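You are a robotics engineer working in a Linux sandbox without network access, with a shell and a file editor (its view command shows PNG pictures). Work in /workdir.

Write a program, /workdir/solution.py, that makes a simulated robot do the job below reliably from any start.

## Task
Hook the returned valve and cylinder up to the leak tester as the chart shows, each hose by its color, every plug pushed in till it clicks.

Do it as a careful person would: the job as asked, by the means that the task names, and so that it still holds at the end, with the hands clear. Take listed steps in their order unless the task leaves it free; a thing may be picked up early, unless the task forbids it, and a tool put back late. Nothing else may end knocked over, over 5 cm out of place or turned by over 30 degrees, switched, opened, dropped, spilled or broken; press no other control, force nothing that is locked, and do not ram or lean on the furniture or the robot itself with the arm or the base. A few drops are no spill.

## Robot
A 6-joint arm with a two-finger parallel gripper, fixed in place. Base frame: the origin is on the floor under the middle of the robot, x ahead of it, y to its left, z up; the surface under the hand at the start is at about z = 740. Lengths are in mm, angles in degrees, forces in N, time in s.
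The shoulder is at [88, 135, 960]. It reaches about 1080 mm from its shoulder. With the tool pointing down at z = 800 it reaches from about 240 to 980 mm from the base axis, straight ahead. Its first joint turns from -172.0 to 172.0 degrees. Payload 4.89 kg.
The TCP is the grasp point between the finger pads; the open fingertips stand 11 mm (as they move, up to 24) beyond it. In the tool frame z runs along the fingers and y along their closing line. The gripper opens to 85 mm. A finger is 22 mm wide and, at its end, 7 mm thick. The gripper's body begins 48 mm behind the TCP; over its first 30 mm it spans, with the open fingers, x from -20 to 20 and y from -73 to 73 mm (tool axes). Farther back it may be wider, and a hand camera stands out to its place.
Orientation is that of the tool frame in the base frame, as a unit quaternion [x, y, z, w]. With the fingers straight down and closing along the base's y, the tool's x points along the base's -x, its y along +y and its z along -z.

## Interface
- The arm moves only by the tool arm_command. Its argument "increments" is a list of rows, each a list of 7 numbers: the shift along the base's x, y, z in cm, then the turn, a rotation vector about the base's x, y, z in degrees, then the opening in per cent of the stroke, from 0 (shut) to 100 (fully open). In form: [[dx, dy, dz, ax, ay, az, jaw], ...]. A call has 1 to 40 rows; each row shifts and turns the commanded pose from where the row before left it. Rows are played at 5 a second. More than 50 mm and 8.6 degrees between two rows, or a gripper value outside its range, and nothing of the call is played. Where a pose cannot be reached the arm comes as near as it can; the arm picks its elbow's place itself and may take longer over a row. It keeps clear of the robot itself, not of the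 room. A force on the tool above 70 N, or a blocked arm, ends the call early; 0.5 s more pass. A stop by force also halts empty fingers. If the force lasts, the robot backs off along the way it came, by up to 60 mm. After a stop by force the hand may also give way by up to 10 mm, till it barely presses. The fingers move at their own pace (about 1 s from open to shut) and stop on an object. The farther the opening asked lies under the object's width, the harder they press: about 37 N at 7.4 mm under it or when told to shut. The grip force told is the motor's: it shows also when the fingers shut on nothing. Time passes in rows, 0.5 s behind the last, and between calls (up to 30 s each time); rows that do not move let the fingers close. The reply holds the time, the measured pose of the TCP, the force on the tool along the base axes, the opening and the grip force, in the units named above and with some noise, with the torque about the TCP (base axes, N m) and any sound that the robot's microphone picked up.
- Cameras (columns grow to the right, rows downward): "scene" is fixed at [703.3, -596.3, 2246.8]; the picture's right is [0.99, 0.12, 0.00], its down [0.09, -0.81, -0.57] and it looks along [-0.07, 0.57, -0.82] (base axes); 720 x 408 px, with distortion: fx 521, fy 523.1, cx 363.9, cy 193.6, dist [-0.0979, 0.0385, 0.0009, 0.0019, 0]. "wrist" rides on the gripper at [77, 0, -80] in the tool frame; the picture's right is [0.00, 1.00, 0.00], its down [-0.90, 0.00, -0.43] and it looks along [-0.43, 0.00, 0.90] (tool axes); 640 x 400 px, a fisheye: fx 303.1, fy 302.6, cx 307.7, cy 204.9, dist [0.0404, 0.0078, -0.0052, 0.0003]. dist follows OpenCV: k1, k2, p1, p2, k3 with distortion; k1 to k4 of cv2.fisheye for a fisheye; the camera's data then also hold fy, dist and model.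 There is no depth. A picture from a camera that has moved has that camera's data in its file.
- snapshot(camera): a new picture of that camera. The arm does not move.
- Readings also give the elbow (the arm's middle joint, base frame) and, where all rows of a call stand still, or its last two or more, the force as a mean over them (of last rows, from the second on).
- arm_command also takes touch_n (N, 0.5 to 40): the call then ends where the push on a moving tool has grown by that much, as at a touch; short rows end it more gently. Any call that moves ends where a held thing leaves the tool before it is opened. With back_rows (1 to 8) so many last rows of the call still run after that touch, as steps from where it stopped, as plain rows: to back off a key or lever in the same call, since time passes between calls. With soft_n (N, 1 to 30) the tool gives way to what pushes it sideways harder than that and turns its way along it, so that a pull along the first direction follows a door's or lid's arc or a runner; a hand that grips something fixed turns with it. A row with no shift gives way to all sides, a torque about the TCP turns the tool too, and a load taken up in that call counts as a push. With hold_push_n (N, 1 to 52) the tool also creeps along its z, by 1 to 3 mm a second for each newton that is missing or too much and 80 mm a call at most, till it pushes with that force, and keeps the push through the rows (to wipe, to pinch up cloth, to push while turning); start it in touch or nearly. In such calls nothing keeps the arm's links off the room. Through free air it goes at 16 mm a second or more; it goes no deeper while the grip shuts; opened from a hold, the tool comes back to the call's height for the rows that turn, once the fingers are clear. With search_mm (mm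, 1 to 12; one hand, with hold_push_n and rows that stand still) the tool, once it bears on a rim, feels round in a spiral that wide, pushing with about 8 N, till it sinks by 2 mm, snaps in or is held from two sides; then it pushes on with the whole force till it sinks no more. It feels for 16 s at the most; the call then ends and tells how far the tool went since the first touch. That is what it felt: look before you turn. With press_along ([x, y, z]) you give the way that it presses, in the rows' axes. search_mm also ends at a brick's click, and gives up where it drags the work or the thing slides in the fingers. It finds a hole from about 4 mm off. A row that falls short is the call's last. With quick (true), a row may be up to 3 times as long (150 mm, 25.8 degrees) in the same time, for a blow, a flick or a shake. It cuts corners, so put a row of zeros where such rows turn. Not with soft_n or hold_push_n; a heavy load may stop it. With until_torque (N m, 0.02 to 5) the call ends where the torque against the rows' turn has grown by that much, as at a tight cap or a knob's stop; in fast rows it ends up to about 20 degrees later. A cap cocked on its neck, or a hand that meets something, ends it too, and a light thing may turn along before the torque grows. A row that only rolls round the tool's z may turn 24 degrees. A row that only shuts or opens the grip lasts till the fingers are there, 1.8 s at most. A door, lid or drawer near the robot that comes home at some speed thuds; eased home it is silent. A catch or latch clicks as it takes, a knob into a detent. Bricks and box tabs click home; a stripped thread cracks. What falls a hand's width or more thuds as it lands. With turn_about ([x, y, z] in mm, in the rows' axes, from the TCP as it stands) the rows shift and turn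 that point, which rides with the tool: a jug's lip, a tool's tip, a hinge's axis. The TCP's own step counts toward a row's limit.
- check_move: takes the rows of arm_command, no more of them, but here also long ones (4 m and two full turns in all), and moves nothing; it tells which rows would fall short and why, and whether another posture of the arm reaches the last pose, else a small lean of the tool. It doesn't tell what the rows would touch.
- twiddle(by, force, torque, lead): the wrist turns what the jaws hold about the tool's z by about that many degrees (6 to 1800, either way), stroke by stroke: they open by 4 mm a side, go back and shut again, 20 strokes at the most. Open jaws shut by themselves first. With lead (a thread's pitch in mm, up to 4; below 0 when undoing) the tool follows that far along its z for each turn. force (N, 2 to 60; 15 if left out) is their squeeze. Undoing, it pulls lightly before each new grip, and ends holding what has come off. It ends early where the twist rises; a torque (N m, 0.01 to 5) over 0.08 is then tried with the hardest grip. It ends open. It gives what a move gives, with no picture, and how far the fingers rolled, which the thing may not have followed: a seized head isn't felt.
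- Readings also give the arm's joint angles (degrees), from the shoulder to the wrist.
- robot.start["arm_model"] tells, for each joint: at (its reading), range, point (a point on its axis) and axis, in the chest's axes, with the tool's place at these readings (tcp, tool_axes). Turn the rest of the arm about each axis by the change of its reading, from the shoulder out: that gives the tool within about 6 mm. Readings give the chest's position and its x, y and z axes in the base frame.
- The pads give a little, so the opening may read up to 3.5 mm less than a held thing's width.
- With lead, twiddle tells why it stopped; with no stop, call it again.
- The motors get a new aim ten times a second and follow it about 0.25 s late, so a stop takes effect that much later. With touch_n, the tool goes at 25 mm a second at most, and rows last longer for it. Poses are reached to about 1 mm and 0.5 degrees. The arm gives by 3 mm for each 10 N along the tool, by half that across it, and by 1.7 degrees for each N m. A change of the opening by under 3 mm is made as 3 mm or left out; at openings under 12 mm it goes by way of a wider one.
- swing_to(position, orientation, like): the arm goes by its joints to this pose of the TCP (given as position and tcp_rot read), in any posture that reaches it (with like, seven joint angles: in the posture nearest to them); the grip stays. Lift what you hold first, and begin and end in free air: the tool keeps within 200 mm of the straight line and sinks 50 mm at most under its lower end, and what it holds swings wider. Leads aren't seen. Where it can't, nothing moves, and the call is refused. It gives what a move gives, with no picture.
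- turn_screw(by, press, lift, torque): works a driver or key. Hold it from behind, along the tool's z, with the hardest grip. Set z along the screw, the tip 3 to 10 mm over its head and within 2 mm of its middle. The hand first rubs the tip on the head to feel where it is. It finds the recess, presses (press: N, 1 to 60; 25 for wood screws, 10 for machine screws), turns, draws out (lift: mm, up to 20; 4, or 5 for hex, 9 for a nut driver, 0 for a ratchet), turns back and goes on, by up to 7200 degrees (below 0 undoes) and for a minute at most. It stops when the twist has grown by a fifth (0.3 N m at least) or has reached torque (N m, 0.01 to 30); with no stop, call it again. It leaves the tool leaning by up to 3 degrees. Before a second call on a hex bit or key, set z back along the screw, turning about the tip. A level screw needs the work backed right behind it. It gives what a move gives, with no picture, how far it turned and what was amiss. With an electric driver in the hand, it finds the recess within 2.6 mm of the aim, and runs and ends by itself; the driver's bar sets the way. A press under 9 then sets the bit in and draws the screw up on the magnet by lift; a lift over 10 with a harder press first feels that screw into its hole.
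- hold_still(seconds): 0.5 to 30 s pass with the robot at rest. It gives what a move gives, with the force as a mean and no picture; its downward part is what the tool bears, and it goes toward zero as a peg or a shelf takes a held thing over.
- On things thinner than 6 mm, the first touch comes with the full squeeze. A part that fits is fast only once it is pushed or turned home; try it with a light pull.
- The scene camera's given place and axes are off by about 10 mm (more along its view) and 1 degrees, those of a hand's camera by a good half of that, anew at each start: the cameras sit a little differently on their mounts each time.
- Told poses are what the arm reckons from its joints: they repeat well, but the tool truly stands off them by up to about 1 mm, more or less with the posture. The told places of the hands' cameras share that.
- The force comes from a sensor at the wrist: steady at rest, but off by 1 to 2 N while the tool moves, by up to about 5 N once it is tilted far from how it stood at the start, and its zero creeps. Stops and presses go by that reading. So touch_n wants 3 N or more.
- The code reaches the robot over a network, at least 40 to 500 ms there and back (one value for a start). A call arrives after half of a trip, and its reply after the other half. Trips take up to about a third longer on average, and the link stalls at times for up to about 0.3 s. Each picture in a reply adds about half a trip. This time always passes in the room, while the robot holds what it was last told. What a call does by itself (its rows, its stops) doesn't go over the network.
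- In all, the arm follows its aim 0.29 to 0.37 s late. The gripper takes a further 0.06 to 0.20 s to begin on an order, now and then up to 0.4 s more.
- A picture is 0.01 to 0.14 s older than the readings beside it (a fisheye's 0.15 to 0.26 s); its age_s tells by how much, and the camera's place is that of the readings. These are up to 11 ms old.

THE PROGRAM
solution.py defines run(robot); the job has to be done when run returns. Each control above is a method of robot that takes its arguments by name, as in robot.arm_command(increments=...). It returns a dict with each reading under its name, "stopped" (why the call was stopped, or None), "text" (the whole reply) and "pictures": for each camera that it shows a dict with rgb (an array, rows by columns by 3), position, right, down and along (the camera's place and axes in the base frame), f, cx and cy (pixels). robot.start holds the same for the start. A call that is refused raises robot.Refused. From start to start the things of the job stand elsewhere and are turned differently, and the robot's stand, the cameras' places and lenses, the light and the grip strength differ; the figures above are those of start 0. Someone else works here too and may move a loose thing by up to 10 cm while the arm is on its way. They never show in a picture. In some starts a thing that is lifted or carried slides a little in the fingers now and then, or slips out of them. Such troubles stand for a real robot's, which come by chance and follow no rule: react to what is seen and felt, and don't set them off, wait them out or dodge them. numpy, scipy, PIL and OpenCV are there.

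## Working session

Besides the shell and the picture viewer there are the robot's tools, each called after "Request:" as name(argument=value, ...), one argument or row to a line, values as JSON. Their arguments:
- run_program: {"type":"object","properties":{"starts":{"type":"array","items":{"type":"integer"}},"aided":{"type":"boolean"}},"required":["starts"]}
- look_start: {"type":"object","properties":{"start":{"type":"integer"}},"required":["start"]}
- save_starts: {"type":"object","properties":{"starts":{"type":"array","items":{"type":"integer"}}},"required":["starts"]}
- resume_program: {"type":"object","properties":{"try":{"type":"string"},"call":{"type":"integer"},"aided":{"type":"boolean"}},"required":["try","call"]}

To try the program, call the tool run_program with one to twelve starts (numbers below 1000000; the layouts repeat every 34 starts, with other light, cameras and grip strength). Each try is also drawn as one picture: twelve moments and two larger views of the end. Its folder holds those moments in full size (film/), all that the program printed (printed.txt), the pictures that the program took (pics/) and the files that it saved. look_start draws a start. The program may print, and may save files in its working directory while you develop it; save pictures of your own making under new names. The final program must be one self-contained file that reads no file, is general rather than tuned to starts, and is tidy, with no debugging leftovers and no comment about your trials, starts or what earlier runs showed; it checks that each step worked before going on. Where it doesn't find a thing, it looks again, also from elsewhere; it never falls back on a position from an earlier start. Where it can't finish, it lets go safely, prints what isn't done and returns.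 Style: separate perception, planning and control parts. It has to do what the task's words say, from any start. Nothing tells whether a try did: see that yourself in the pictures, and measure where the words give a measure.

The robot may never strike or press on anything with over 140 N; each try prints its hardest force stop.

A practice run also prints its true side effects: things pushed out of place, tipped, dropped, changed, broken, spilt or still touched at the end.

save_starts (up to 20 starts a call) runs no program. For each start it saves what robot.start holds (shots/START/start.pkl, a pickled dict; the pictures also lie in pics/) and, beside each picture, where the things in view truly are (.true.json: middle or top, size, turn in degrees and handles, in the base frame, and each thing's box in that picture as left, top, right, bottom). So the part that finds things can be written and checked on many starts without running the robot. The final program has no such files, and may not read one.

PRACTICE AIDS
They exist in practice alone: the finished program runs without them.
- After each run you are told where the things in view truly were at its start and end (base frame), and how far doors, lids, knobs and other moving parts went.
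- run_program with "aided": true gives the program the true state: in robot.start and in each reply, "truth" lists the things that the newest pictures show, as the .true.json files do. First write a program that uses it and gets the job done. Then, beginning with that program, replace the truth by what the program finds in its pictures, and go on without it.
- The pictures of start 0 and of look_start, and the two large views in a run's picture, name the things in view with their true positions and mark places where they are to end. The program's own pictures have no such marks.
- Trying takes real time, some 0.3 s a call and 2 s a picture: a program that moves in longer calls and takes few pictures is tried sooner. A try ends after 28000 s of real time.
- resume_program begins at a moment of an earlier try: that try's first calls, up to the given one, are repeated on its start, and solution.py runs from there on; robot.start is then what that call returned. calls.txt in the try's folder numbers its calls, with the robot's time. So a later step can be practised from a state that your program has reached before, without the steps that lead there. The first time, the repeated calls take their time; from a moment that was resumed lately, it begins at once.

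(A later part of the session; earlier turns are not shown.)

```bash
cd /workdir && ls && cat build.sh && wc -l src/*.py dev/*.py tools/*.py && cat src/00_head.py src/10_camera.py src/20_station.py
```

```text
build.sh
dev
pics
runs
shots
solution.py
src
start0
tools
v
#!/bin/bash
cd /workdir; if [ "$1" = final ]; then cat src/*.py > solution.py; else cat src/*.py dev/trace.py > solution.py; fi
cd /tmp && python3 -c "
import sys;sys.dont_write_bytecode=True;sys.path.insert(0,'/workdir');import solution"
  136 src/00_head.py
  102 src/10_camera.py
  124 src/20_station.py
  201 src/30_plugs.py
   47 src/35_held.py
   84 src/40_room.py
  271 src/50_grasps.py
   75 src/60_arm.py
   47 src/70_survey.py
  348 src/80_job.py
   35 dev/base.py
   39 dev/survey_test.py
   88 dev/trace.py
   32 tools/ba0.py
   21 tools/brief.py
   39 tools/cam.py
    4 tools/ends.py
   24 tools/held_set.py
   12 tools/load.py
   15 tools/mont.py
   11 tools/show.py
   38 tools/truth.py
 1793 total
"""Hook the valve and the cylinder up to the leak tester with four colour-coded hoses.

Lengths are in mm, angles in degrees, forces in N.  The station frame has its origin on the
bench under the middle of the valve's port row, x into the devices, y to the left and z up.
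"""
from dataclasses import dataclass, replace
from functools import cached_property, lru_cache
from itertools import combinations, product

import cv2
import numpy as np
from scipy import ndimage
from scipy.optimize import least_squares
from scipy.spatial import cKDTree
from scipy.spatial.transform import Rotation

# ======================================================================================
# The job and the equipment
# ======================================================================================

CHART = {
    "green": ("LEAK", "VENT"),
    "blue": ("SUPPLY", "IN"),
    "red": ("A", "REAR"),
    "yellow": ("B", "NOSE"),
}
PORT_Y = {"SUPPLY": 300, "LEAK": 220, "VENT": 90, "IN": 30,
          "A": -30, "B": -90, "REAR": -190, "NOSE": -310}
PORT_HEIGHT = 50.0
BENCH_Z = 740.0
HUES = {"red": 2.0, "yellow": 42.0, "green": 134.0, "blue": -136.0}
UP = np.array([0.0, 0.0, 1.0])

SLEEVE_RADIUS = 8.5
NIPPLE_END = 25.0       # ahead of the sleeve's middle
LATCHED_GAP = 12.0      # from the sleeve's middle to the port's face

FINGER_END = 24.0       # beyond the TCP, when nearly shut
FINGER_HALF_WIDTH = 11.0
FINGER_THICKNESS = 7.0
WRIST_OFFSET = 242.0    # behind the TCP


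# ======================================================================================
# Geometry
# ======================================================================================

def direction(heading, pitch=0.0):
    h, p = np.radians([heading, pitch])
    return np.array([np.cos(h) * np.cos(p), np.sin(h) * np.cos(p), np.sin(p)])


def heading_of(vector):
    return float(np.degrees(np.arctan2(vector[1], vector[0])))


def wrap(angle):
    return (angle + 180.0) % 360.0 - 180.0


def unit(vectors):
    return vectors / np.maximum(np.linalg.norm(vectors, axis=-1, keepdims=True), 1e-9)


@dataclass(frozen=True)
class Pose:
    """A tool pose.  The fingers point down, leaning by `lean` towards `heading`, and close
    across it; the camera trails behind.  `roll` turns the tool about the heading."""
    position: np.ndarray
    heading: float
    lean: float = 0.0
    roll: float = 0.0

    @property
    def axes(self):
        turn = Rotation.from_euler("ZXY", [self.heading, self.roll, 180.0 - self.lean], degrees=True)
        return turn.as_matrix()

    def shifted(self, shift):
        return replace(self, position=self.position + shift)

    def steps_to(self, other, step, turn):
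        """How many steps of at most `step` mm and `turn` degrees lead to another pose."""
        angle = np.hypot(other.heading - self.heading, abs(other.lean - self.lean) + abs(other.roll - self.roll))
        return int(np.ceil(max(np.linalg.norm(other.position - self.position) / step, angle / turn) - 1e-6))

    def towards(self, other, share):
        pairs = zip(vars(self).values(), vars(other).values())
        return Pose(*(a + (b - a) * share for a, b in pairs))

    @staticmethod
    def of(position, axes, near_heading):
        heading, roll, rest = Rotation.from_matrix(axes).as_euler("ZXY", degrees=True)
        return Pose(np.array(position, float), near_heading + wrap(heading - near_heading),
                    wrap(180.0 - rest), roll)


@dataclass(frozen=True)
class Plug:
    """A hose's plug: the middle of its sleeve and the way that its nipple points."""
    colour: str
    centre: np.ndarray
    heading: float
    pitch: float = 0.0

    @property
    def axes(self):
        return Rotation.from_euler("ZY", [self.heading, -self.pitch], degrees=True).as_matrix()

    def point(self, along):
        return self.centre + np.multiply.outer(along, direction(self.heading, self.pitch))

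    def coincides(self, other, distance):
        return self.colour == other.colour and np.linalg.norm(self.centre - other.centre) < distance


@dataclass(frozen=True)
class Station:
    """The row of tester, valve and cylinder, as it stands in the base frame."""
    origin: np.ndarray
    heading: float

    @property
    def axes(self):
        return Rotation.from_euler("z", self.heading, degrees=True).as_matrix()

    def to_base(self, points):
        return self.origin + np.asarray(points, float) @ self.axes.T

    def to_local(self, points):
        return (np.asarray(points, float) - self.origin) @ self.axes

    def port(self, name):
        return self.to_base([0.0, PORT_Y[name], PORT_HEIGHT])


# ======================================================================================
# Perception: pictures
# ======================================================================================

class View:
    """One picture, with the lens and the place it was taken from."""

    def __init__(self, picture, position=None, axes=None):
        self.picture = picture
        self.position = np.array(picture["position"] if position is None else position, float)
        self.axes = self.told_axes(picture) if axes is None else axes
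        self.focal = np.array([picture["f"], picture.get("fy", picture["f"])])
        self.centre = np.array([picture["cx"], picture["cy"]])
        self.finger_row = np.inf

    @staticmethod
    def told_axes(picture):
        return np.column_stack([picture["right"], picture["down"], picture["along"]]).astype(float)

    def project(self, points):
        """Pixels of base-frame points, for an array of any shape."""
        x, y, z = np.moveaxis((points - self.position) @ self.axes, -1, 0)
        k = self.picture.get("dist", np.zeros(5))
        if self.picture.get("model") == "fisheye":
            radius = np.maximum(np.hypot(x, y), 1e-9)
            angle = np.minimum(np.arctan2(radius, z), 1.5)
            scale = angle * np.polyval([k[3], k[2], k[1], k[0], 1.0], angle ** 2) / radius
            u, v = x * scale, y * scale
        else:
            x, y = x / np.maximum(z, 1.0), y / np.maximum(z, 1.0)
            r2 = x * x + y * y
            scale = np.polyval([k[4], k[1], k[0], 1.0], np.minimum(r2, 1.0))
            u = x * scale + 2 * k[2] * x * y + k[3] * (r2 + 2 * x * x)
            v = y * scale + 2 * k[3] * x * y + k[2] * (r2 + 2 * y * y)
        return np.stack([u, v], axis=-1) * self.focal + self.centre

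    def shows(self, points, margin=0.0):
        size = np.array(self.picture["rgb"].shape[1::-1])
        pixels = self.project(points)
        return np.all((pixels >= margin) & (pixels <= size - 1 - margin), axis=-1)

    def shows_freely(self, points):
        """Whether points are in the part of the picture that the fingers leave free."""
        return self.shows(points, 2.0) & (self.project(points)[..., 1] < self.finger_row - 2.0)

    def sample(self, image, points):
        """The values of `image` where points appear in it."""
        pixels = self.project(points).astype(np.float32).reshape(-1, 2)
        sheet = np.pad(pixels, ((0, 256 - len(pixels) % 256), (0, 0))).reshape(-1, 256, 2)
        values = cv2.remap(image, sheet, None, cv2.INTER_LINEAR).reshape(-1, *image.shape[2:])
        return values[:len(pixels)].reshape(*np.shape(points)[:-1], *image.shape[2:])

    @cached_property
    def tints(self):
        """For each hose colour, how surely each pixel has it.  Brass counts as yellow."""
        hue, saturation = hue_and_saturation(balanced(self.picture))
        return {colour: ramp(np.abs(wrap(hue - HUES[colour])), 28.0 + 20 * wide, 14.0 + 20 * wide)
                * ramp(saturation, *levels)
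                for colour, wide, levels in (("red", 0, (0.2, 0.45)), ("yellow", 0, (0.25, 0.5)),
                                             ("green", 1, (0.12, 0.3)), ("blue", 1, (0.2, 0.42)))}


def plane_grid(centre, across, along, half_across, half_along, step):
    """Points of a plane: columns run along `across`, rows along `along`."""
    a = np.arange(-half_across, half_across + step / 2, step)
    b = np.arange(-half_along, half_along + step / 2, step)
    return centre + a[None, :, None] * across + b[:, None, None] * along


def balanced(picture):
    """The picture in floats with its colour cast taken out; the bench is grey."""
    rgb = picture["rgb"].astype(np.float32)
    sample = rgb[::4, ::4].reshape(-1, 3)
    top, low = sample.max(axis=1), sample.min(axis=1)
    grey = sample[(top > 60) & (top < 250) & (low > 0.7 * top)]
    if len(grey) > 200:
        rgb /= np.median(grey / grey.mean(axis=1, keepdims=True), axis=0)
    return cv2.GaussianBlur(rgb, (0, 0), 0.6)


def hue_and_saturation(rgb):
    hue = cv2.cvtColor(rgb, cv2.COLOR_RGB2HSV)[..., 0]
    top = rgb.max(axis=2)
    return hue, (top - rgb.min(axis=2)) / (top + 15.0)


def ramp(values, zero, one):
    return np.clip((values - zero) / (one - zero), 0.0, 1.0)


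def brassiness(rgb):
    hue, saturation = hue_and_saturation(rgb)
    return saturation * ramp(np.abs(wrap(hue - 40.0)), 35.0, 20.0)


def peaks(response, least, spacing):
    """Rows and columns of the local maxima of a map, strongest first."""
    rows, cols = np.nonzero((response >= ndimage.maximum_filter(response, spacing)) & (response > least))
    order = np.argsort(-response[rows, cols])
    return rows[order], cols[order]


# ======================================================================================
# Perception: the station and the camera's seat
# ======================================================================================

def guess_work_heading(pictures):
    """The direction from the robot in which vivid red and green things lie on the bench."""
    grid = plane_grid(np.array([0.0, 0.0, BENCH_Z]), np.eye(3)[0], np.eye(3)[1], 950, 950, 3.0)
    radius = np.linalg.norm(grid[..., :2], axis=2)
    total = np.zeros(3)
    for picture in pictures.values():
        hue, saturation = hue_and_saturation(balanced(picture))
        for wanted in (0.0, 135.0):
            vivid = ((saturation > 0.4) & (np.abs(wrap(hue - wanted)) < 20)).astype(np.float32)
            seen = (View(picture).sample(vivid, grid) > 0.5) & (radius > 350) & (radius < 950)
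            if seen.sum() > 20:
                total += unit(np.median(grid[seen], axis=0) * [1, 1, 0])
    return heading_of(total) if total.any() else None


def find_station_roughly(view):
    """Fit the row of ports to the small round brass spots in a wide picture."""
    step = 2.5
    centre = np.append(view.position[:2] + 250 * unit(view.axes[:2, 1]), BENCH_Z + PORT_HEIGHT)
    grid = plane_grid(centre, np.eye(3)[0], np.eye(3)[1], 650, 650, step)
    brass = view.sample(brassiness(balanced(view.picture)), grid)
    sigma = 8.0 / step
    xx, yy, xy = (ndimage.gaussian_filter(brass, sigma, order) for order in ((0, 2), (2, 0), (1, 1)))
    roundness = (-(xx + yy) / 2 - np.hypot((xx - yy) / 2, xy)) * sigma ** 2
    rows, cols = peaks(roundness, 0.008, 9)
    spots = grid[rows[:50], cols[:50], :2]
    if len(spots) < 5:
        return None
    tree, offsets = cKDTree(spots), np.array(list(PORT_Y.values()), float)
    best_score, best = 0.0, None
    for a, b in product(spots, spots):
        gap = np.linalg.norm(a - b)
        left = unit(a - b)
        ahead = np.array([left[1], -left[0]])
        if gap < 100 or ahead @ (a - view.position[:2]) < 0:
            continue
        for ya, yb in combinations(offsets, 2):
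            if abs(gap / (ya - yb) - 1) < 0.04:
                stride = (a - b) / (ya - yb)
                misses = tree.query(a + (offsets - ya)[:, None] * stride)[0]
                score = np.exp(-(misses / 7.0) ** 2).sum()
                if score > best_score:
                    best_score = score
                    best = Station(np.append(a - ya * stride, BENCH_Z), heading_of(ahead))
    return best if best_score > 4.3 else None


PORT_STEP = 0.5


def port_template():
    """A port seen squarely: a hexagonal brass ring."""
    grid = plane_grid(np.zeros(2), *np.eye(2), 13, 13, PORT_STEP)
    size = np.max([np.abs(grid @ direction(angle)[:2]) for angle in (0, 60, 120)], axis=0)
    ring = ramp(size, 10.2, 9.7) * ramp(size, 4.8, 5.3)
    return cv2.GaussianBlur(ring.astype(np.float32), (0, 0), 0.7 / PORT_STEP)


def find_ports(view, station, reach):
    """Pixels of the open ports that a picture shows within `reach` of their expected places."""
    ahead, left = station.axes[:, 0], station.axes[:, 1]
    brass, template, found = brassiness(balanced(view.picture)), port_template(), {}
    for name in PORT_Y:
        port = station.port(name)
        sight = port - view.position
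        if not view.shows(port, 20) or np.linalg.norm(sight) > 400 or unit(sight) @ ahead < 0.45:
            continue
        patch = view.sample(brass, plane_grid(port, left, UP, 13 + reach, 13 + reach, PORT_STEP))
        match = cv2.matchTemplate(patch, template, cv2.TM_CCOEFF_NORMED)
        row, col = np.unravel_index(np.argmax(match), match.shape)
        if match[row, col] < 0.85 or not 0 < min(row, col) <= max(row, col) < len(match) - 1:
            continue
        lines = match[row, col - 1:col + 2], match[row - 1:row + 2, col]
        fine = [(a - c) / (2 * (a - 2 * b + c)) for a, b, c in lines]
        across, up = (np.array([col, row]) + fine) * PORT_STEP - reach
        found[name] = view.project(port + across * left + up * UP)
    return found


class CameraSeat:
    """Where the wrist camera sits on the tool, with a correction to what is told."""

    def __init__(self, offset, axes, correction=(0.0,) * 6):
        self.told = offset, axes
        self.correction = np.array(correction)
        self.offset = offset + axes @ self.correction[:3]
        self.turn = Rotation.from_rotvec(self.correction[3:], degrees=True).as_matrix()

    def corrected(self, correction):
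        return CameraSeat(*self.told, correction)

    def view(self, picture, tcp):
        axes = View.told_axes(picture)
        tool = axes @ self.told[1].T
        view = View(picture, tcp + tool @ self.offset, axes @ self.turn)
        view.finger_row = view.project(tcp + tool @ [FINGER_HALF_WIDTH, 0.0, FINGER_END])[1]
        return view


def fit_station(seat, station, sightings):
    """Adjust the camera's seat and the station together to ports seen from several poses.

    `sightings` holds (picture, TCP position, {port: pixel}).  Returns both and the
    median miss in pixels."""
    def unpack(v):
        return seat.corrected(v[:6]), Station(v[6:9], v[9])

    def misses(v):
        trial_seat, trial = unpack(v)
        return np.array([trial_seat.view(picture, tcp).project(trial.port(name)) - pixel
                         for picture, tcp, found in sightings for name, pixel in found.items()])

    def residuals(v):
        return np.concatenate([misses(v).ravel() / 0.4, v[:3] / 8.0, v[3:6] / 1.0, [(v[8] - BENCH_Z) / 5.0]])

    start = np.concatenate([seat.correction, station.origin, [station.heading]])
    solution = least_squares(residuals, start, loss="soft_l1").x
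    return *unpack(solution), float(np.median(np.linalg.norm(misses(solution), axis=1)))
```

```bash
cd /workdir && cat src/30_plugs.py src/35_held.py
```

```text
# ======================================================================================
# Perception: plugs
# ======================================================================================

# The coloured parts of a plug along its axis: from, to, radius, whether it is brass.
PLUG_PARTS = ((-11.0, 11.0, SLEEVE_RADIUS, False), (-17.5, -11.0, 7.0, True),
              (-25.0, -17.5, 4.75, True), (-55.0, -25.0, 3.0, False))
RIM = np.array([direction(angle)[[2, 0, 1]] for angle in range(0, 360, 15)])

# How far a fit may move a plug: along, across, up (mm), heading and pitch (degrees).
ON_BENCH = np.array([20.0, 20.0, 1.0, 30.0, 3.0])
ANYWHERE = np.array([20.0, 20.0, 8.0, 30.0, 10.0])
IN_PORT = np.array([5.0, 0.5, 0.5, 1.0, 1.0])
SURE = 0.62             # the likeness from which a sighting is taken for a plug


def part_distances(view, plug, pixels):
    """Signed distances in pixels from the outline of each part of a plug."""
    rim = RIM @ plug.axes.T
    corners = view.project(np.array([plug.point(np.array([back, front]))[:, None] + radius * rim
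                                     for back, front, radius, _ in PLUG_PARTS]))
    distances = []
    for points in corners.reshape(len(PLUG_PARTS), -1, 2):
        hull = points[cv2.convexHull(points.astype(np.float32), returnPoints=False)[:, 0]]
        normals = unit((np.roll(hull, -1, axis=0) - hull)[:, ::-1] * [1, -1])
        distances.append((normals @ pixels.T - (normals * hull).sum(axis=1)[:, None]).max(axis=0))
    return np.array(distances)


class PlugPatch:
    """The pixels of a view round a plug, to be compared with drawings of that plug."""

    def __init__(self, view, plug, margin, blur):
        self.view = view
        scale = view.focal[0] / np.linalg.norm(plug.centre - view.position)
        self.blur = np.hypot(blur * scale, 0.8)
        size = np.array(view.picture["rgb"].shape[1::-1])
        middle, half = view.project(plug.centre), (32 + margin) * scale * 1.3
        low, high = (np.clip(middle + side * half, 0, size - 1).astype(int) for side in (-1, 1))
        pixels = np.mgrid[low[0]:high[0] + 1:max(int(self.blur), 1),
                          low[1]:high[1] + 1:max(int(self.blur), 1)].reshape(2, -1).T
        self.pixels = pixels[part_distances(view, plug, pixels)[:3].min(axis=0) < margin * scale]
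        cols, rows = (self.pixels - low).T
        tint = {colour: cv2.GaussianBlur(image[low[1]:high[1] + 1, low[0]:high[0] + 1], (0, 0),
                                         blur * scale + 0.3)[rows, cols]
                for colour, image in view.tints.items()}
        self.seen = np.array([tint[plug.colour], tint["yellow"]])
        self.weight = 1.0 - ramp(sum(tint[c] for c in tint if c not in (plug.colour, "yellow")), 0.1, 0.5)

    def draw(self, plug):
        """How much of the hose's colour and of brass each pixel would have."""
        covers = ramp(part_distances(self.view, plug, self.pixels), 1.4 * self.blur, -1.4 * self.blur)
        if plug.colour == "yellow":
            return np.tile(covers.max(axis=0), (2, 1))
        eye = (self.view.position - plug.centre) @ plug.axes[:, 0]
        drawing = np.zeros_like(self.seen)
        for k in np.argsort([-abs(np.clip(eye, back, front) - eye) for back, front, *_ in PLUG_PARTS]):
            drawing = drawing * (1.0 - covers[k])
            drawing[int(PLUG_PARTS[k][3])] += covers[k]
        return drawing

    def errors(self, plug):
        return ((self.draw(plug) - self.seen) * self.weight).ravel()

    def likeness(self, plug):
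        """From 0 to 1, how well the drawing and the picture overlap."""
        drawing = self.draw(plug)
        return np.minimum(drawing, self.seen).sum() / max(np.maximum(drawing, self.seen).sum(), 1.0)


def fit_plug(views, guess, freedom):
    """The plug near `guess` that suits the views best, and its likeness in each of them."""
    def moved(v):
        v = v * freedom
        return Plug(guess.colour, guess.centre + guess.axes @ v[:3], guess.heading + v[3], guess.pitch + v[4])

    solution = np.zeros(5)
    for margin, blur in ((9.0, 2.0), (4.0, 0.7), (3.0, 0.0)):
        patches = [PlugPatch(view, moved(solution), margin, blur) for view in views]
        solution = least_squares(lambda v: np.concatenate([p.errors(moved(v)) for p in patches] + [v]),
                                 solution, max_nfev=15, ftol=1e-3, x_scale=1 / freedom).x
    plug = moved(solution)
    return plug, [patch.likeness(plug) for patch in patches]


def find_plugs(view, colour, grid):
    """The plugs of a colour that a view shows about a level grid of 2 mm, with their likeness."""
    own, brass = view.tints[colour], view.tints["yellow"]
    centres = grid[cv2.GaussianBlur(view.sample(own, grid), (0, 0), 2.0) > 0.6][:4000]
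    if not len(centres):
        return []
    headings = np.arange(-180, 180, 12)
    turns = Rotation.from_euler("z", headings, degrees=True).as_matrix()

    def mean(image, alongs, acrosses):
        offsets = np.array(list(product(alongs, acrosses, [0.0]))) @ turns.transpose(0, 2, 1)
        values = view.sample(image, centres[:, None] + offsets.reshape(-1, 3))
        return values.reshape(len(centres), len(headings), -1).mean(axis=2)

    score = (mean(own, (-8, 0, 8), (-6, 0, 6)) + 0.6 * mean(brass, (-14, -18, -22), (-3, 3))
             + 0.3 * mean(own, (-29, -34), (0,)) - 0.6 * mean(own, (15, 20), (-5, 0, 5))
             - 0.3 * mean(own, (-23, -29), (-9, 9)))
    found = []
    while len(found) < 5 and score.max() > 1.2:
        k, turn = np.unravel_index(np.argmax(score), score.shape)
        plug, likeness = fit_plug([view], Plug(colour, centres[k], float(headings[turn])), ON_BENCH)
        found.append((plug, likeness[0]))
        score[np.linalg.norm(centres - centres[k], axis=1) < 13.0] = 0.0
    return found


@dataclass(frozen=True)
class Sighting:
    plug: Plug
    likeness: float


class Scene:
    """Views of the same things from different places."""

    def __init__(self, views=()):
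        self.views = list(views)

    def _in_all(self, points, measure):
        """The least of a measure over the views that show each point; 0 where none does."""
        flat = np.reshape(points, (-1, 3))
        shown = np.array([view.shows_freely(flat) for view in self.views])
        least = np.where(shown, [measure(view, flat) for view in self.views], np.inf).min(axis=0)
        return np.where(shown.any(axis=0), least, 0.0).reshape(np.shape(points)[:-1])

    def filled(self, points, colours=tuple(HUES)):
        """How surely hoses or plugs of these colours are at the points."""
        return self._in_all(points, lambda view, flat: np.max(
            [view.sample(view.tints[colour], flat) for colour in colours], axis=0))

    def explained(self, points, plug):
        """Whether the points would seem filled by this plug alone."""
        return self._in_all(points, lambda view, flat: part_distances(view, plug, view.project(flat)).min(axis=0) < 2.0)

    def confirm(self, plug):
        """Fit a plug to all views that show it; its likeness is the mean of the best two."""
        views = [view for view in self.views if view.shows_freely(plug.point(np.array([-20.0, 8.0]))).all()]
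        if not views:
            return Sighting(plug, 0.0)
        plug, likenesses = fit_plug(views, plug, ANYWHERE if len(views) > 1 else ON_BENCH)
        return Sighting(plug, float(np.mean(sorted(likenesses)[-2:])) - 0.08 * (len(views) == 1))

    def plugs(self, guesses, bench):
        """The best sighting of each plug among some guesses, best first."""
        kept, tried = [], []
        for guess, _ in sorted(guesses, key=lambda pair: -pair[1]):
            if not any(guess.coincides(other, 5.0) for other in tried):
                tried.append(guess)
                kept.append(self.confirm(guess))
        kept = sorted((s for s in kept if s.likeness > 0.5 and s.plug.centre[2] > bench), key=lambda s: -s.likeness)
        return [s for k, s in enumerate(kept) if not any(s.plug.coincides(other.plug, 14.0) for other in kept[:k])]

    def far_end(self, plug, bench):
        """A guess at the other plug of a hose, from where that is last seen; none if it is lost early."""
        hose = self.trace_hose(plug, bench, 600.0)
        if len(hose) < 20:
            return []
        heading = heading_of(hose[-8] - hose[-12])
        return [Sighting(Plug(plug.colour, hose[-8] + 30.0 * direction(heading), heading), 0.0)]

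    def trace_hose(self, plug, bench, length=350.0):
        """Points 5 mm apart on a plug's hose, as far as it can be followed."""
        point, heading, points = plug.point(-30.0), plug.heading + 180.0, []
        bends = np.array(list(product(range(-42, 43, 6), (-15, 0, 15))))
        while 5.0 * len(points) < length:
            ways = np.array([direction(heading + turn, pitch) for turn, pitch in bends])
            ahead = point + ways[:, None] * np.arange(3.0, 19.0, 3.0)[:, None]
            ahead[..., 2] = np.maximum(ahead[..., 2], bench + 3.0)
            fits = (0.6 * self.filled(ahead, [plug.colour]) + 0.4 * self.filled(ahead)).mean(axis=1)
            best = np.argmax(fits - 0.003 * np.abs(bends[:, 0]) - 0.002 * bends[:, 1])
            if fits[best] < 0.25:
                break
            point, heading = (ahead[best, 0] + 2 * ahead[best, 1]) / 3, heading + bends[best, 0]
            points.append(point)
        return np.array(points).reshape(-1, 3)


def latched_plug(station, port):
    colour = next(colour for colour, ports in CHART.items() if port in ports)
    return Plug(colour, station.port(port) - LATCHED_GAP * station.axes[:, 0], station.heading)


def guess_loose_plugs(view, station, colours, plugged):
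    """Plugs that a view seems to show on the bench in front of the devices, with their likeness."""
    grid = plane_grid(station.to_base([-236.0, 0.0, SLEEVE_RADIUS]), *station.axes.T[:2], 264, 600, 2.0)
    guesses = [guess for colour in colours for guess in find_plugs(view, colour, grid) if guess[1] > 0.45]
    return [guess for guess in guesses if not is_plugged(guess[0], view, station, plugged)]


def is_plugged(plug, view, station, plugged):
    """Whether what seems a loose plug in a view is one of those in the ports."""
    sight = unit(plug.centre - view.position)
    return any(other.colour == plug.colour and np.linalg.norm(np.cross(other.centre - view.position, sight)) < 9.0
               for other in (latched_plug(station, port) for port in plugged))


# ======================================================================================
# Perception: the plug between the fingers
# ======================================================================================

def arc(along, radius, first, last):
    """Points on a ring round a plug's axis, between two angles from its top and on both sides."""
    angles = np.radians(np.linspace(first, last, 7)) * [[1], [-1]]
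    return np.stack([np.full(14, along), radius * np.sin(angles).ravel(), radius * np.cos(angles).ravel()], axis=1)


# What the hand's camera sees of a held plug: edges (the sleeve's front rim counts most), and
# points that have the hose's colour or brass, or that lie just beyond the sleeve.
HELD_EDGES = np.concatenate([arc(11, 8.5, 0, 60)] * 3 + [
    arc(-11, 8.5, 0, 60), arc(-11, 7, 0, 70), arc(-11, 7, 5, 65), arc(-16.5, 7, 0, 80), arc(-16.5, 7, 85, 140),
    arc(-16.5, 7, 10, 130), arc(-19, 4.75, 0, 70), arc(-25, 4.75, 0, 130)])
HELD_SLEEVE = np.concatenate([arc(8, 8.0, 0, 50), arc(-6, 8.5, 0, 40)])
HELD_BRASS = np.concatenate([arc(-13, 7, 0, 50), arc(-17.5, 5.5, 70, 130)])
HELD_BEYOND = arc(12, 10.0, 0, 50)


def fit_held_plug(view, expected):
    """Where a gripped plug has slid or tipped to, and how much of it has the right colours."""
    image = np.sqrt(cv2.GaussianBlur(view.picture["rgb"].astype(np.float32), (0, 0), 0.7) + 10)
    slopes = [cv2.Sobel(image, cv2.CV_32F, *order, scale=1 / 8) for order in ((1, 0), (0, 1))]
    tangents = np.cross([0.01, 0, 0], HELD_EDGES)
    steps = np.subtract(*view.project(expected.centre + np.array([HELD_EDGES + tangents, HELD_EDGES]) @ expected.axes.T))
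    normals = unit(steps)[:, ::-1] * [1, -1]
    own, brass = view.tints[expected.colour], view.tints["yellow"]
    crossing = 0.7 * sum(tint for colour, tint in view.tints.items() if colour not in (expected.colour, "yellow"))
    best = np.zeros(4)
    for spans in (((10, 2), (1, 1), (7, 0.5), (21, 1.5)), ((1.5, 0.5), (0.75, 0.25), (0.6, 0.2), (2, 0.5))):
        trials = best + np.array(list(product(*(np.arange(-span, span + 0.01, step) for span, step in spans))))
        turns = expected.axes @ Rotation.from_euler("y", -trials[:, 3], degrees=True).as_matrix()
        centres = expected.centre + trials[:, :3] @ expected.axes.T

        def sample(picture, points):
            return view.sample(picture, centres[:, None] + points @ turns.transpose(0, 2, 1))

        edges = np.linalg.norm(sum(sample(slope, HELD_EDGES) * normals[:, [k]] for k, slope in enumerate(slopes)), axis=2)
        sleeve, collar, beyond = (sample(*pair).mean(axis=1) for pair in (
            (own + crossing, HELD_SLEEVE), (brass + crossing, HELD_BRASS), (own, HELD_BEYOND)))
        oddness = np.log1p(np.sum((trials / [1, 1, 1, 2]) ** 2, axis=1) + (trials[:, 0] / 2) ** 4)
        k = np.argmax((edges / (edges + 0.4)).mean(axis=1) + 0.15 * (sleeve + collar - beyond) - 0.02 * oddness)
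        best, centre, colours = trials[k], centres[k], (sleeve[k] + collar[k]) / 2
    return replace(expected, centre=centre, pitch=expected.pitch + best[3]), colours
```

```bash
cd /workdir && cat src/40_room.py src/50_grasps.py
```

```text
# ======================================================================================
# Planning: room for the hand
# ======================================================================================

# Boxes in the station frame, as ranges of x, y and z.
FIXTURES = (
    ((0, 130), (176, 344), (0, 168)),       # tester
    ((-15, 0), (190, 330), (96, 154)),      # its gauges
    ((0, 60), (-120, 120), (0, 90)),        # valve
    ((10, 50), (-28, 48), (90, 122)),       # its coil
    ((0, 65), (-328, -172), (0, 90)),       # cylinder
    ((18, 46), (-390, -328), (30, 70)),     # its rod
    ((-4, 60), (-350, 370), (0, 6)),        # feet
    ((65, 300), (-240, 240), (0, 275)),     # chart
    ((280, 400), (-900, 900), (0, 700)),    # back panel
)


@lru_cache(maxsize=None)
def hand_spheres(opening):
    """Centres in the tool frame and radii of spheres that outline the hand and the wrist."""
    half, points = opening / 2, []
    for z in np.arange(FINGER_END, -97, -6):
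        x = np.interp(-z, [-1, 0, 30, 31, 48, 49], [FINGER_HALF_WIDTH, 14.5, 14.5, 17, 17, 20])
        y = np.interp(-z, [-FINGER_END, 8, 20, 34, 62, 80, 96],
                      [half + FINGER_THICKNESS, half + 13, half + 30, half + 33, 68, 68, 40])
        points += product((-x, 0.0, x), np.linspace(-y, y, 9), [z])
    points += product(np.linspace(-57, -33, 5), np.linspace(-18, 18, 4), np.linspace(-122, -75, 6))
    points += product(np.linspace(38, 100, 7), np.linspace(-16, 16, 4), np.linspace(-118, -80, 5))
    balls = [(0, 0, z, 42) for z in range(-112, -200, -20)] + [(0, 0, -WRIST_OFFSET, 75)]
    spheres = np.array([(*point, 0) for point in points] + balls, float)
    return spheres[:, :3], spheres[:, 3]


class Room:
    """Tells where the hand fits among the devices and finds ways there."""

    def __init__(self, station, shoulder, plugged):
        self.station, self.shoulder, self.plugged = station, shoulder, plugged
        stubs = [((-45, 0), (PORT_Y[port] - 9, PORT_Y[port] + 9), (PORT_HEIGHT - 9, PORT_HEIGHT + 9))
                 for port in plugged]
        boxes = np.array([*FIXTURES, *stubs], float)
        self.middles, self.halves = boxes.mean(axis=2), (boxes[..., 1] - boxes[..., 0]) / 2

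    def clearance(self, pose, opening):
        centres, radii = hand_spheres(opening)
        points = self.station.to_local(pose.position + centres @ pose.axes.T)
        gaps = np.abs(points[:, None] - self.middles) - self.halves
        distances = np.linalg.norm(np.maximum(gaps, 0), axis=2) + np.minimum(gaps.max(axis=2), 0)
        return float((distances.min(axis=1) - radii).min())

    def unwound(self, heading, position):
        """The same heading, counted so that the wrist never turns through its stop."""
        outward = heading_of(position - self.shoulder)
        return outward + wrap(heading - outward)

    def reaches(self, pose):
        wrist = pose.position - WRIST_OFFSET * pose.axes[:, 2] - self.shoulder
        return 280 < np.linalg.norm(wrist[:2]) < 890 and abs(pose.heading - heading_of(wrist)) < 160

    def admits(self, pose, opening, margin):
        return self.reaches(pose) and self.clearance(pose, opening) >= margin

    def raised(self, pose, height, setback=0.0):
        """The pose, at least `height` over the bench and `setback` before the devices."""
        x, y, z = self.station.to_local(pose.position)
        return replace(pose, position=self.station.to_base([min(x, -setback), y, max(z, height)]))

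    def route(self, start, goal, opening, height):
        """Poses that lead to `goal`, crossing over at `height` or more; the roomiest if all are tight."""
        wanted = min(12.0, self.clearance(start, opening) - 0.5, self.clearance(goal, opening) - 0.5)
        best = None
        for extra, setback in ((0, 0), (0, 100), (0, 160), (50, 0), (50, 160), (110, 0), (180, 0)):
            poses = [start, self.raised(start, height + extra), self.raised(start, height + extra, setback),
                     self.raised(goal, height + extra, setback), self.raised(goal, height + extra), goal]
            least = min(self.clearance(a.towards(b, share), opening)
                        for a, b in zip(poses, poses[1:]) for share in np.linspace(0, 1, 2 + a.steps_to(b, 15, 8)))
            if least >= wanted:
                return poses[1:]
            if best is None or least > best[0]:
                best = least, poses[1:]
        return best[1]


# ======================================================================================
# Planning: grasps and the order of work
# ======================================================================================

BEST_LEAN = 30.0
GRIP_SETBACK = 2.5      # of the fingers' middle behind the sleeve's, to keep them off the port
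RELEASE_OPENING = 26.0
INDIRECT = 6.0          # the cost of a grasp that needs a second one
WORST_CLUTTER = 6.0
HOSE_LENGTH = 400.0     # what may be used of the shortest hose
ARCH_REACH = 270.0      # how far out a connected hose is in the fingers' way
PARKING = -300.0        # x in the station frame for plugs that have to wait
MOST_SHIFTS = 3


@dataclass(frozen=True)
class Hold:
    """A plug's middle and axis in the tool frame."""
    colour: str
    centre: np.ndarray
    axis: np.ndarray

    @staticmethod
    def of(plug, position, axes):
        return Hold(plug.colour, (plug.centre - position) @ axes, plug.axes[:, 0] @ axes)

    @property
    def backwards(self):
        return self.axis[0] > 0

    @property
    def level_lean(self):
        """The tool's lean at which the plug lies level."""
        return float(np.degrees(np.arctan(self.axis[2] / -self.axis[0])))

    def plug(self, position, axes):
        axis = axes @ self.axis
        return Plug(self.colour, position + axes @ self.centre, heading_of(axis), np.degrees(np.arcsin(axis[2])))

    def pose(self, along, point, heading, lean):
        """The tool pose that brings the plug's point `along` its axis to `point`."""
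        turned = Pose(np.zeros(3), heading, lean)
        return turned.shifted(point - turned.axes @ (self.centre + along * self.axis))


@dataclass(frozen=True)
class Grasp:
    pose: Pose
    opening: float
    cost: float

    def above(self, height):
        up = Rotation.from_euler("ZX", [self.pose.heading, self.pose.roll], degrees=True).apply(UP)
        return self.pose.shifted(height * up)

    def fits(self, room):
        return all(room.admits(self.above(height), self.opening, 3.0) for height in (0, 25, 50))


def pinch_pose(point, floor, heading, lean, roll, opening):
    """The tool pose with `point` between the pads and the fingers' lowest corner at `floor`."""
    turned = Pose(np.zeros(3), heading, lean, roll)
    rise = turned.axes[2]
    corner = FINGER_END * rise[2] - FINGER_HALF_WIDTH * abs(rise[0]) - (opening / 2 + FINGER_THICKNESS) * abs(rise[1])
    depth = (point[2] - floor + corner) / rise[2]
    return turned.shifted(point - depth * turned.axes[:, 2])


def spreads(scene, plug, along, radius, gaps):
    """Ways to straddle a plug or its hose, each as its cost, the opening and the shift to the left.
    The cost grows with other hoses and plugs that are in the fingers' way."""
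    across = np.arange(-32, 33)
    grid = plane_grid(plug.point(along - 2.0), direction(plug.heading + 90), direction(plug.heading), 32, 12, 1.0)[::2]
    points = grid + np.multiply.outer(np.array([3.0, 9.0, 15.0, 23.0, 31.0, 39.0]) - radius, UP)[:, None, None]
    lengths = 2.0 * (scene.filled(points) * (1.0 - scene.explained(points, plug))).max(axis=0).sum(axis=0)
    lengths = np.maximum(lengths - 1.5, 0.0)
    options = []
    for left, right in product(gaps, gaps):
        beyond = np.maximum(across - left, -across - right) - radius - FINGER_THICKNESS
        clutter = (np.minimum(lengths, 10.0) * ramp(beyond, 4.5, 0.5)).max()
        options.append((1.3 * clutter + (2 * max(gaps) - left - right) / 6, 2 * radius + left + right, (left - right) / 2))
    return options


def insertion_pose(room, hold, port, depth):
    """The pose with the held nipple `depth` into a port, as level as the room at the port allows."""
    station = room.station
    heading = room.unwound(station.heading, station.origin)

    def pose(inward, lean):
        return hold.pose(NIPPLE_END, station.port(port) + inward * station.axes[:, 0], heading, lean)

    if hold.backwards:
        return None
    for lean in hold.level_lean + np.array([0.0, 2.0, -2.0, 4.0, -4.0]):
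        if 5 < lean < 42 and room.admits(pose(NIPPLE_END - LATCHED_GAP - 3.0, lean), RELEASE_OPENING, 3.0):
            return pose(depth, lean)
    return None


def plan_grasp(room, scene, plug, port):
    """The best grasp on a plug's sleeve, if possible one that lets it be plugged in at `port`."""
    point = plug.point(-GRIP_SETBACK)
    floor = max(point[2] - SLEEVE_RADIUS, room.station.origin[2]) + 1.0
    stances = [(abs(lean - BEST_LEAN) / 10, lean, 0, True) for lean in (30, 22, 14) if port]
    stances += [(INDIRECT + abs(lean - 15) / 10 + turn / 90, lean, turn, False) for lean in (0, 15, 30) for turn in (0, 180)]
    options = [(spread_cost + cost + abs(roll) / 6, opening, aside, lean, turn, roll, direct)
               for spread_cost, opening, aside in spreads(scene, plug, -GRIP_SETBACK, SLEEVE_RADIUS, (2.5, 5.0, 8.5))
               for cost, lean, turn, direct in stances for roll in (0, 8, -8, 15, -15) if spread_cost < WORST_CLUTTER]
    for cost, opening, aside, lean, turn, roll, direct in sorted(options):
        lean += plug.pitch * np.cos(np.radians(turn))
        pose = pinch_pose(point, floor, room.unwound(plug.heading + turn, point), lean, roll, opening)
        grasp = Grasp(pose.shifted(aside * plug.axes[:, 1]), opening, cost)
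        if (-30 < lean < 42 and grasp.fits(room)
                and (not direct or insertion_pose(room, Hold.of(plug, pose.position, pose.axes), port, 0.0))):
            return grasp
    return None


def plan_tug(room, scene, plug):
    """A grasp on the hose of a plug that cannot be gripped, and the plug as it would trail from there."""
    bench, options = room.station.origin[2], []
    hose = scene.trace_hose(plug, bench, 280.0)
    for k in range(2, len(hose) - 2, 2):
        if scene.filled(hose[k - 2:k + 3], [plug.colour]).min() < 0.4:
            continue
        heading, length = heading_of(hose[k - 2] - hose[k + 2]), 35.0 + 5.0 * k
        piece = Plug(plug.colour, hose[k] + 41.0 * direction(heading), heading)
        for (cost, opening, aside), lean, turn in product(spreads(scene, piece, -39.0, 3.0, (5.0, 10.0)), (10, 30), (0, 180)):
            if cost < 2 * WORST_CLUTTER:
                options.append((cost + length / 30 + lean / 20 + turn / 60, k, length, opening, aside, heading, turn, lean))
    for cost, k, length, opening, aside, heading, turn, lean in sorted(options):
        floor = max(hose[k, 2] - 12.0, bench) + 0.7
        pose = pinch_pose(hose[k], floor, room.unwound(heading + turn, hose[k]), lean, 0.0, opening)
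        grasp = Grasp(pose.shifted(aside * direction(heading + 90)), opening, cost)
        if grasp.fits(room):
            centre = np.append((hose[k] + length * direction(heading))[:2], floor + SLEEVE_RADIUS - 0.7)
            return grasp, Plug(plug.colour, centre, heading)
    return None, None


def plan_lay_down(room, hold, scene, wish, avoid):
    """A pose that lays the held plug on a free spot, about as `wish` lies, and away from `avoid`."""
    station, options = room.station, []
    anchors = [station.port(port) for port in CHART[hold.colour] if port in room.plugged]
    others = [colour for colour in HUES if colour != hold.colour]
    for x, y, turn in product(range(0, -150, -25), range(-150, 151, 30), (0, 35, -35, 70, -70)):
        spot, heading = wish.centre + station.axes @ [x, y, 0], wish.heading + turn
        if all(np.linalg.norm(spot - place) > 50.0 for place in avoid):
            grid = plane_grid(spot - 10 * direction(heading), direction(heading), direction(heading + 90), 44, 36, 4.0)
            points = grid + np.multiply.outer([-5.0, 10.0, 25.0], UP)[:, None, None]
            busy = (scene.filled(points, others) + 0.2 * scene.filled(points)).max(axis=0).sum()
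            options.append((busy / 2 + np.hypot(x, y) / 30 + abs(turn) / 25, heading, tuple(spot)))
    free_length = HOSE_LENGTH - np.linalg.norm(hold.centre)
    for _, heading, spot in sorted(options):
        pose = hold.pose(0.0, np.array(spot), room.unwound(heading + 180 * hold.backwards, spot),
                         np.clip(hold.level_lean, -25, 35))
        if (room.admits(pose, RELEASE_OPENING, 15.0) and min(station.to_local([pose.position, spot])[:, 0]) > -390
                and all(np.linalg.norm(pose.position - anchor) < free_length for anchor in anchors)):
            return pose
    return None


def lying(station, colour, x, y, heading=None):
    """A plug on the bench at a place in the station frame; by default it faces the devices."""
    centre = station.to_base([x, y, SLEEVE_RADIUS + 1.0])
    return Plug(colour, centre, station.heading if heading is None else heading)


@dataclass(frozen=True)
class Errand:
    """A plug to be taken to its port or, for now, only to a `spot` on the bench."""
    plug: Plug
    port: str
    cost: float
    spot: Plug | None = None
    over_devices: bool = False


def choose_port(station, plug, partner, ports):
    """The open port for a plug, such that the two ends of its hose need not cross."""
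    if partner:
        return ports[int((partner.centre - plug.centre) @ plug.axes[:, 1] > 0)]
    return min(ports, key=lambda port: np.linalg.norm(station.port(port) - plug.centre))


def strands(station, plug, partner):
    """Whether plugging in would drag the hose's other plug up against the devices."""
    if partner is None:
        return station.to_local(plug.centre)[0] > -160
    own, other = (station.to_local(p.centre)[0] for p in (plug, partner))
    share = np.interp(other - own, [-40, 20], [0.15, 0.5])
    return other + share * (-LATCHED_GAP - own) > -65


def under_arch(station, plug, colour):
    """Whether a plug would lie under or close to the hose of this colour once that is connected."""
    left, right = (PORT_Y[port] for port in CHART[colour])
    x, y, _ = station.to_local(plug.point(np.array([0.0, -30.0]))).T
    return bool(np.any(np.hypot(x / ARCH_REACH, (y - (left + right) / 2) / ((left - right) / 2 + 55.0)) < 1))


def encloses(colour, other):
    """Whether the ports of one hose lie either side of the other's."""
    (left, right), (other_left, other_right) = ([PORT_Y[port] for port in CHART[c]] for c in (colour, other))
    return left > other_left and right < other_right


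def errands_of_hose(room, scene, sightings, ports, loose, may_shift):
    """What could be done with the plugs of one hose.  `loose` are the colours of hoses that may lie on it.
    A hose that is begun comes first, then those nearest the devices."""
    station, errands = room.station, []
    hoses = [scene.trace_hose(s.plug, station.origin[2]) for s in sightings]
    draped = any((station.to_local(hose)[:, 0] > -3.0).any() for hose in hoses[:len(ports)])
    nearest = max(station.to_local(s.plug.centre)[0] for s in sightings[:len(ports)])
    for sighting, hose in zip(sightings, hoses):
        plug, spot = sighting.plug, None
        x = station.to_local(plug.centre)[0]
        partner = next((s.plug for s in sightings if s is not sighting and len(ports) == 2), None)
        port = choose_port(station, plug, partner, ports)
        grasp = plan_grasp(room, scene, plug, port)
        cost = (grasp.cost if grasp else 3 * INDIRECT) + 60 * max(0.7 - sighting.likeness, 0)
        if len(ports) == 2:
            cost += 25 - max(nearest, -220) / 6 - x / 60 + 30 * any(encloses(plug.colour, other) for other in loose)
            if may_shift and (draped or strands(station, plug, partner)):
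                spot, cost = lying(station, plug.colour, min(-200.0, x - 100.0), PORT_Y[port]), cost + 4
        if loose and len(hose):
            cost += min(5 * scene.filled(hose + 3 * UP, loose).sum(), 10)
        errands.append(Errand(plug, port, cost, spot, draped and spot is not None))
    return errands


def make_way(station, errands, colour):
    """The errand that draws another hose back from where the hose of this colour will arch, if any.
    Its outer plug goes first, so that its two ends do not cross."""
    def x(errand):
        return station.to_local(errand.plug.centre)[0]

    blockers = [e for e in errands if under_arch(station, e.plug, colour)
                and (x(e) < -140 or encloses(e.plug.colour, colour))]
    if not blockers:
        return None
    blocker = max(blockers, key=x)
    first = min((e for e in errands if e is blocker or e.plug.colour == blocker.plug.colour and x(e) > PARKING - 10), key=x)
    spot = lying(station, first.plug.colour, PARKING - 50.0 * (first is not blocker),
                 station.to_local(first.plug.centre)[1], first.plug.heading)
    return replace(first, spot=spot)


def next_errand(room, scene, sightings, open_ports, setbacks, shifted):
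    """What to do next, or None.  `setbacks` are plugs whose errands failed; `shifted` names a hose's
    colour for each time that it was only moved."""
    errands = []
    for colour, ports in open_ports.items():
        own = [s for s in sightings if s.plug.colour == colour][:len(ports) + 1]
        loose = [other for other in open_ports if other != colour and len(open_ports[other]) == 2]
        if own:
            errands += errands_of_hose(room, scene, own, ports, loose, shifted.count(colour) < MOST_SHIFTS)

    def failures(errand):
        return sum(errand.plug.coincides(other, 15.0) for other in setbacks)

    best = min(errands, key=lambda errand: errand.cost + 12 * failures(errand), default=None)
    if best is None:
        return None
    sure = [s.plug for s in sightings if s.likeness > SURE]
    movable = [e for e in errands if e.plug.colour != best.plug.colour and len(open_ports[e.plug.colour]) == 2
               and any(e.plug is plug for plug in sure) and not failures(e) and shifted.count(e.plug.colour) < MOST_SHIFTS]
    return make_way(room.station, movable, best.plug.colour) or best
```

```bash
cd /workdir && cat src/60_arm.py src/70_survey.py
```

```text
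# ======================================================================================
# Control: the arm
# ======================================================================================

class Setback(Exception):
    """A step did not work out."""


class Arm:
    """Moves the tool through poses and keeps the latest readings."""

    STROKE = 85.0

    def __init__(self, robot):
        self.robot = robot
        self.opening = self.STROKE
        self.sounds = []
        self._read(robot.start)
        self.aim = Pose.of(self.position, self.axes, 0.0)
        self.shoulder = np.add(robot.start["chest position"], robot.start["arm_model"]["point"][0])
        picture = robot.start["pictures"]["wrist"]
        self.seat = CameraSeat((picture["position"] - self.position) @ self.axes,
                               self.axes.T @ View.told_axes(picture))

    def _read(self, reply):
        self.position = np.array(reply["position"], float)
        self.axes = Rotation.from_quat(reply["tcp_rot"]).as_matrix()
        self.joints = np.array(reply["joint angles"], float)
        self.force = np.array(reply.get("mean force", reply["wrist_force"]), float)
        self.width = reply["grip_width"]
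        self.stopped = reply["stopped"]
        if reply.get("heard"):
            self.sounds.append(str(reply["heard"]))

    def move(self, *poses, step=35.0, turn=8.0, rest=0, **options):
        """Go through `poses` and stand still for `rest` rows.  False if stopped on the way."""
        path = [self.aim]
        for pose in poses:
            start = path[-1]
            count = start.steps_to(pose, step, turn)
            path += [start.towards(pose, (i + 1) / count) for i in range(count)]
        path += [path[-1]] * rest
        jaw = 100.0 * self.opening / self.STROKE
        for first in range(0, len(path) - 1, 40):
            part = path[first:first + 41]
            rows = [[*((b.position - a.position) / 10).tolist(),
                     *Rotation.from_matrix(b.axes @ a.axes.T).as_rotvec(degrees=True).tolist(), jaw]
                    for a, b in zip(part, part[1:])]
            self._read(self.robot.arm_command(increments=rows, **options))
            self.aim = part[-1]
            if self.stopped:
                self.aim = Pose.of(self.position, self.axes, self.aim.heading)
                return False
        return True

    def settle(self, pose, **options):
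        """Go to a pose in free air and take out what the arm falls short by."""
        for _ in range(3):
            if not self.move(pose, rest=3, **options):
                return False
            self.aim = Pose.of(self.position, self.axes, pose.heading)
            if self.aim.steps_to(pose, 0.35, 0.4) <= 1:
                break
        return True

    def set_opening(self, opening):
        if opening != self.opening:
            self.opening = opening
            self.move(rest=1)

    def look(self):
        picture = self.robot.snapshot(camera="wrist")["pictures"]["wrist"]
        return self.seat.view(picture, self.position)



# ======================================================================================
# Control: finding the station
# ======================================================================================

# Tool poses for measuring the ports: x, y, z in the station frame, turn from its heading, lean, roll.
PORT_VIEWS = (
    (-170, 30, 200, 0, 15, 0), (-130, 310, 150, -25, 10, -15), (-110, 240, 110, 0, 32, 0),
    (-130, 190, 150, 30, 10, 20), (-120, 40, 140, -35, 5, -20), (-100, 0, 100, 0, 32, 0),
    (-120, -60, 140, 35, 5, 20), (-120, -190, 140, -30, 10, -20), (-100, -250, 110, 0, 32, 0),
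    (-130, -290, 150, 25, 10, 15),
)


def measure_station(arm, station):
    """Refine a rough station, and the camera's seat, from close views.  None if they disagree."""
    sightings, seat, miss = [], arm.seat, None
    for x, y, z, turn, lean, roll in PORT_VIEWS:
        arm.move(Pose(station.to_base([x, y, z]), station.heading + turn, lean, roll), rest=3)
        picture = arm.look().picture
        found = find_ports(seat.view(picture, arm.position), station, 28 if miss is None else 12)
        sightings.append((picture, arm.position, found))
        if sum(len(ports) for *_, ports in sightings) < 3:
            return None
        seat, station, miss = fit_station(seat, station, sightings)
        if miss > 2.0:
            return None
    if sum(len(ports) for *_, ports in sightings) < 14:
        return None
    arm.seat = seat
    return station


def locate_station(arm, pictures):
    """Look round the bench until the row of ports is found and measured."""
    guess = guess_work_heading(pictures) or 0.0
    for radius, turn in product((520, 430, 600), (0, 25, -25, 50, -50, 80, -80)):
        heading = guess + turn
        lookout = Pose(radius * direction(heading) + (BENCH_Z + 340) * UP, heading, 25.0)
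        arm.move(replace(arm.aim, position=np.append(arm.aim.position[:2], lookout.position[2])), lookout, rest=3)
        rough = find_station_roughly(arm.look())
        station = rough and measure_station(arm, rough)
        if station:
            return station
    return None
```

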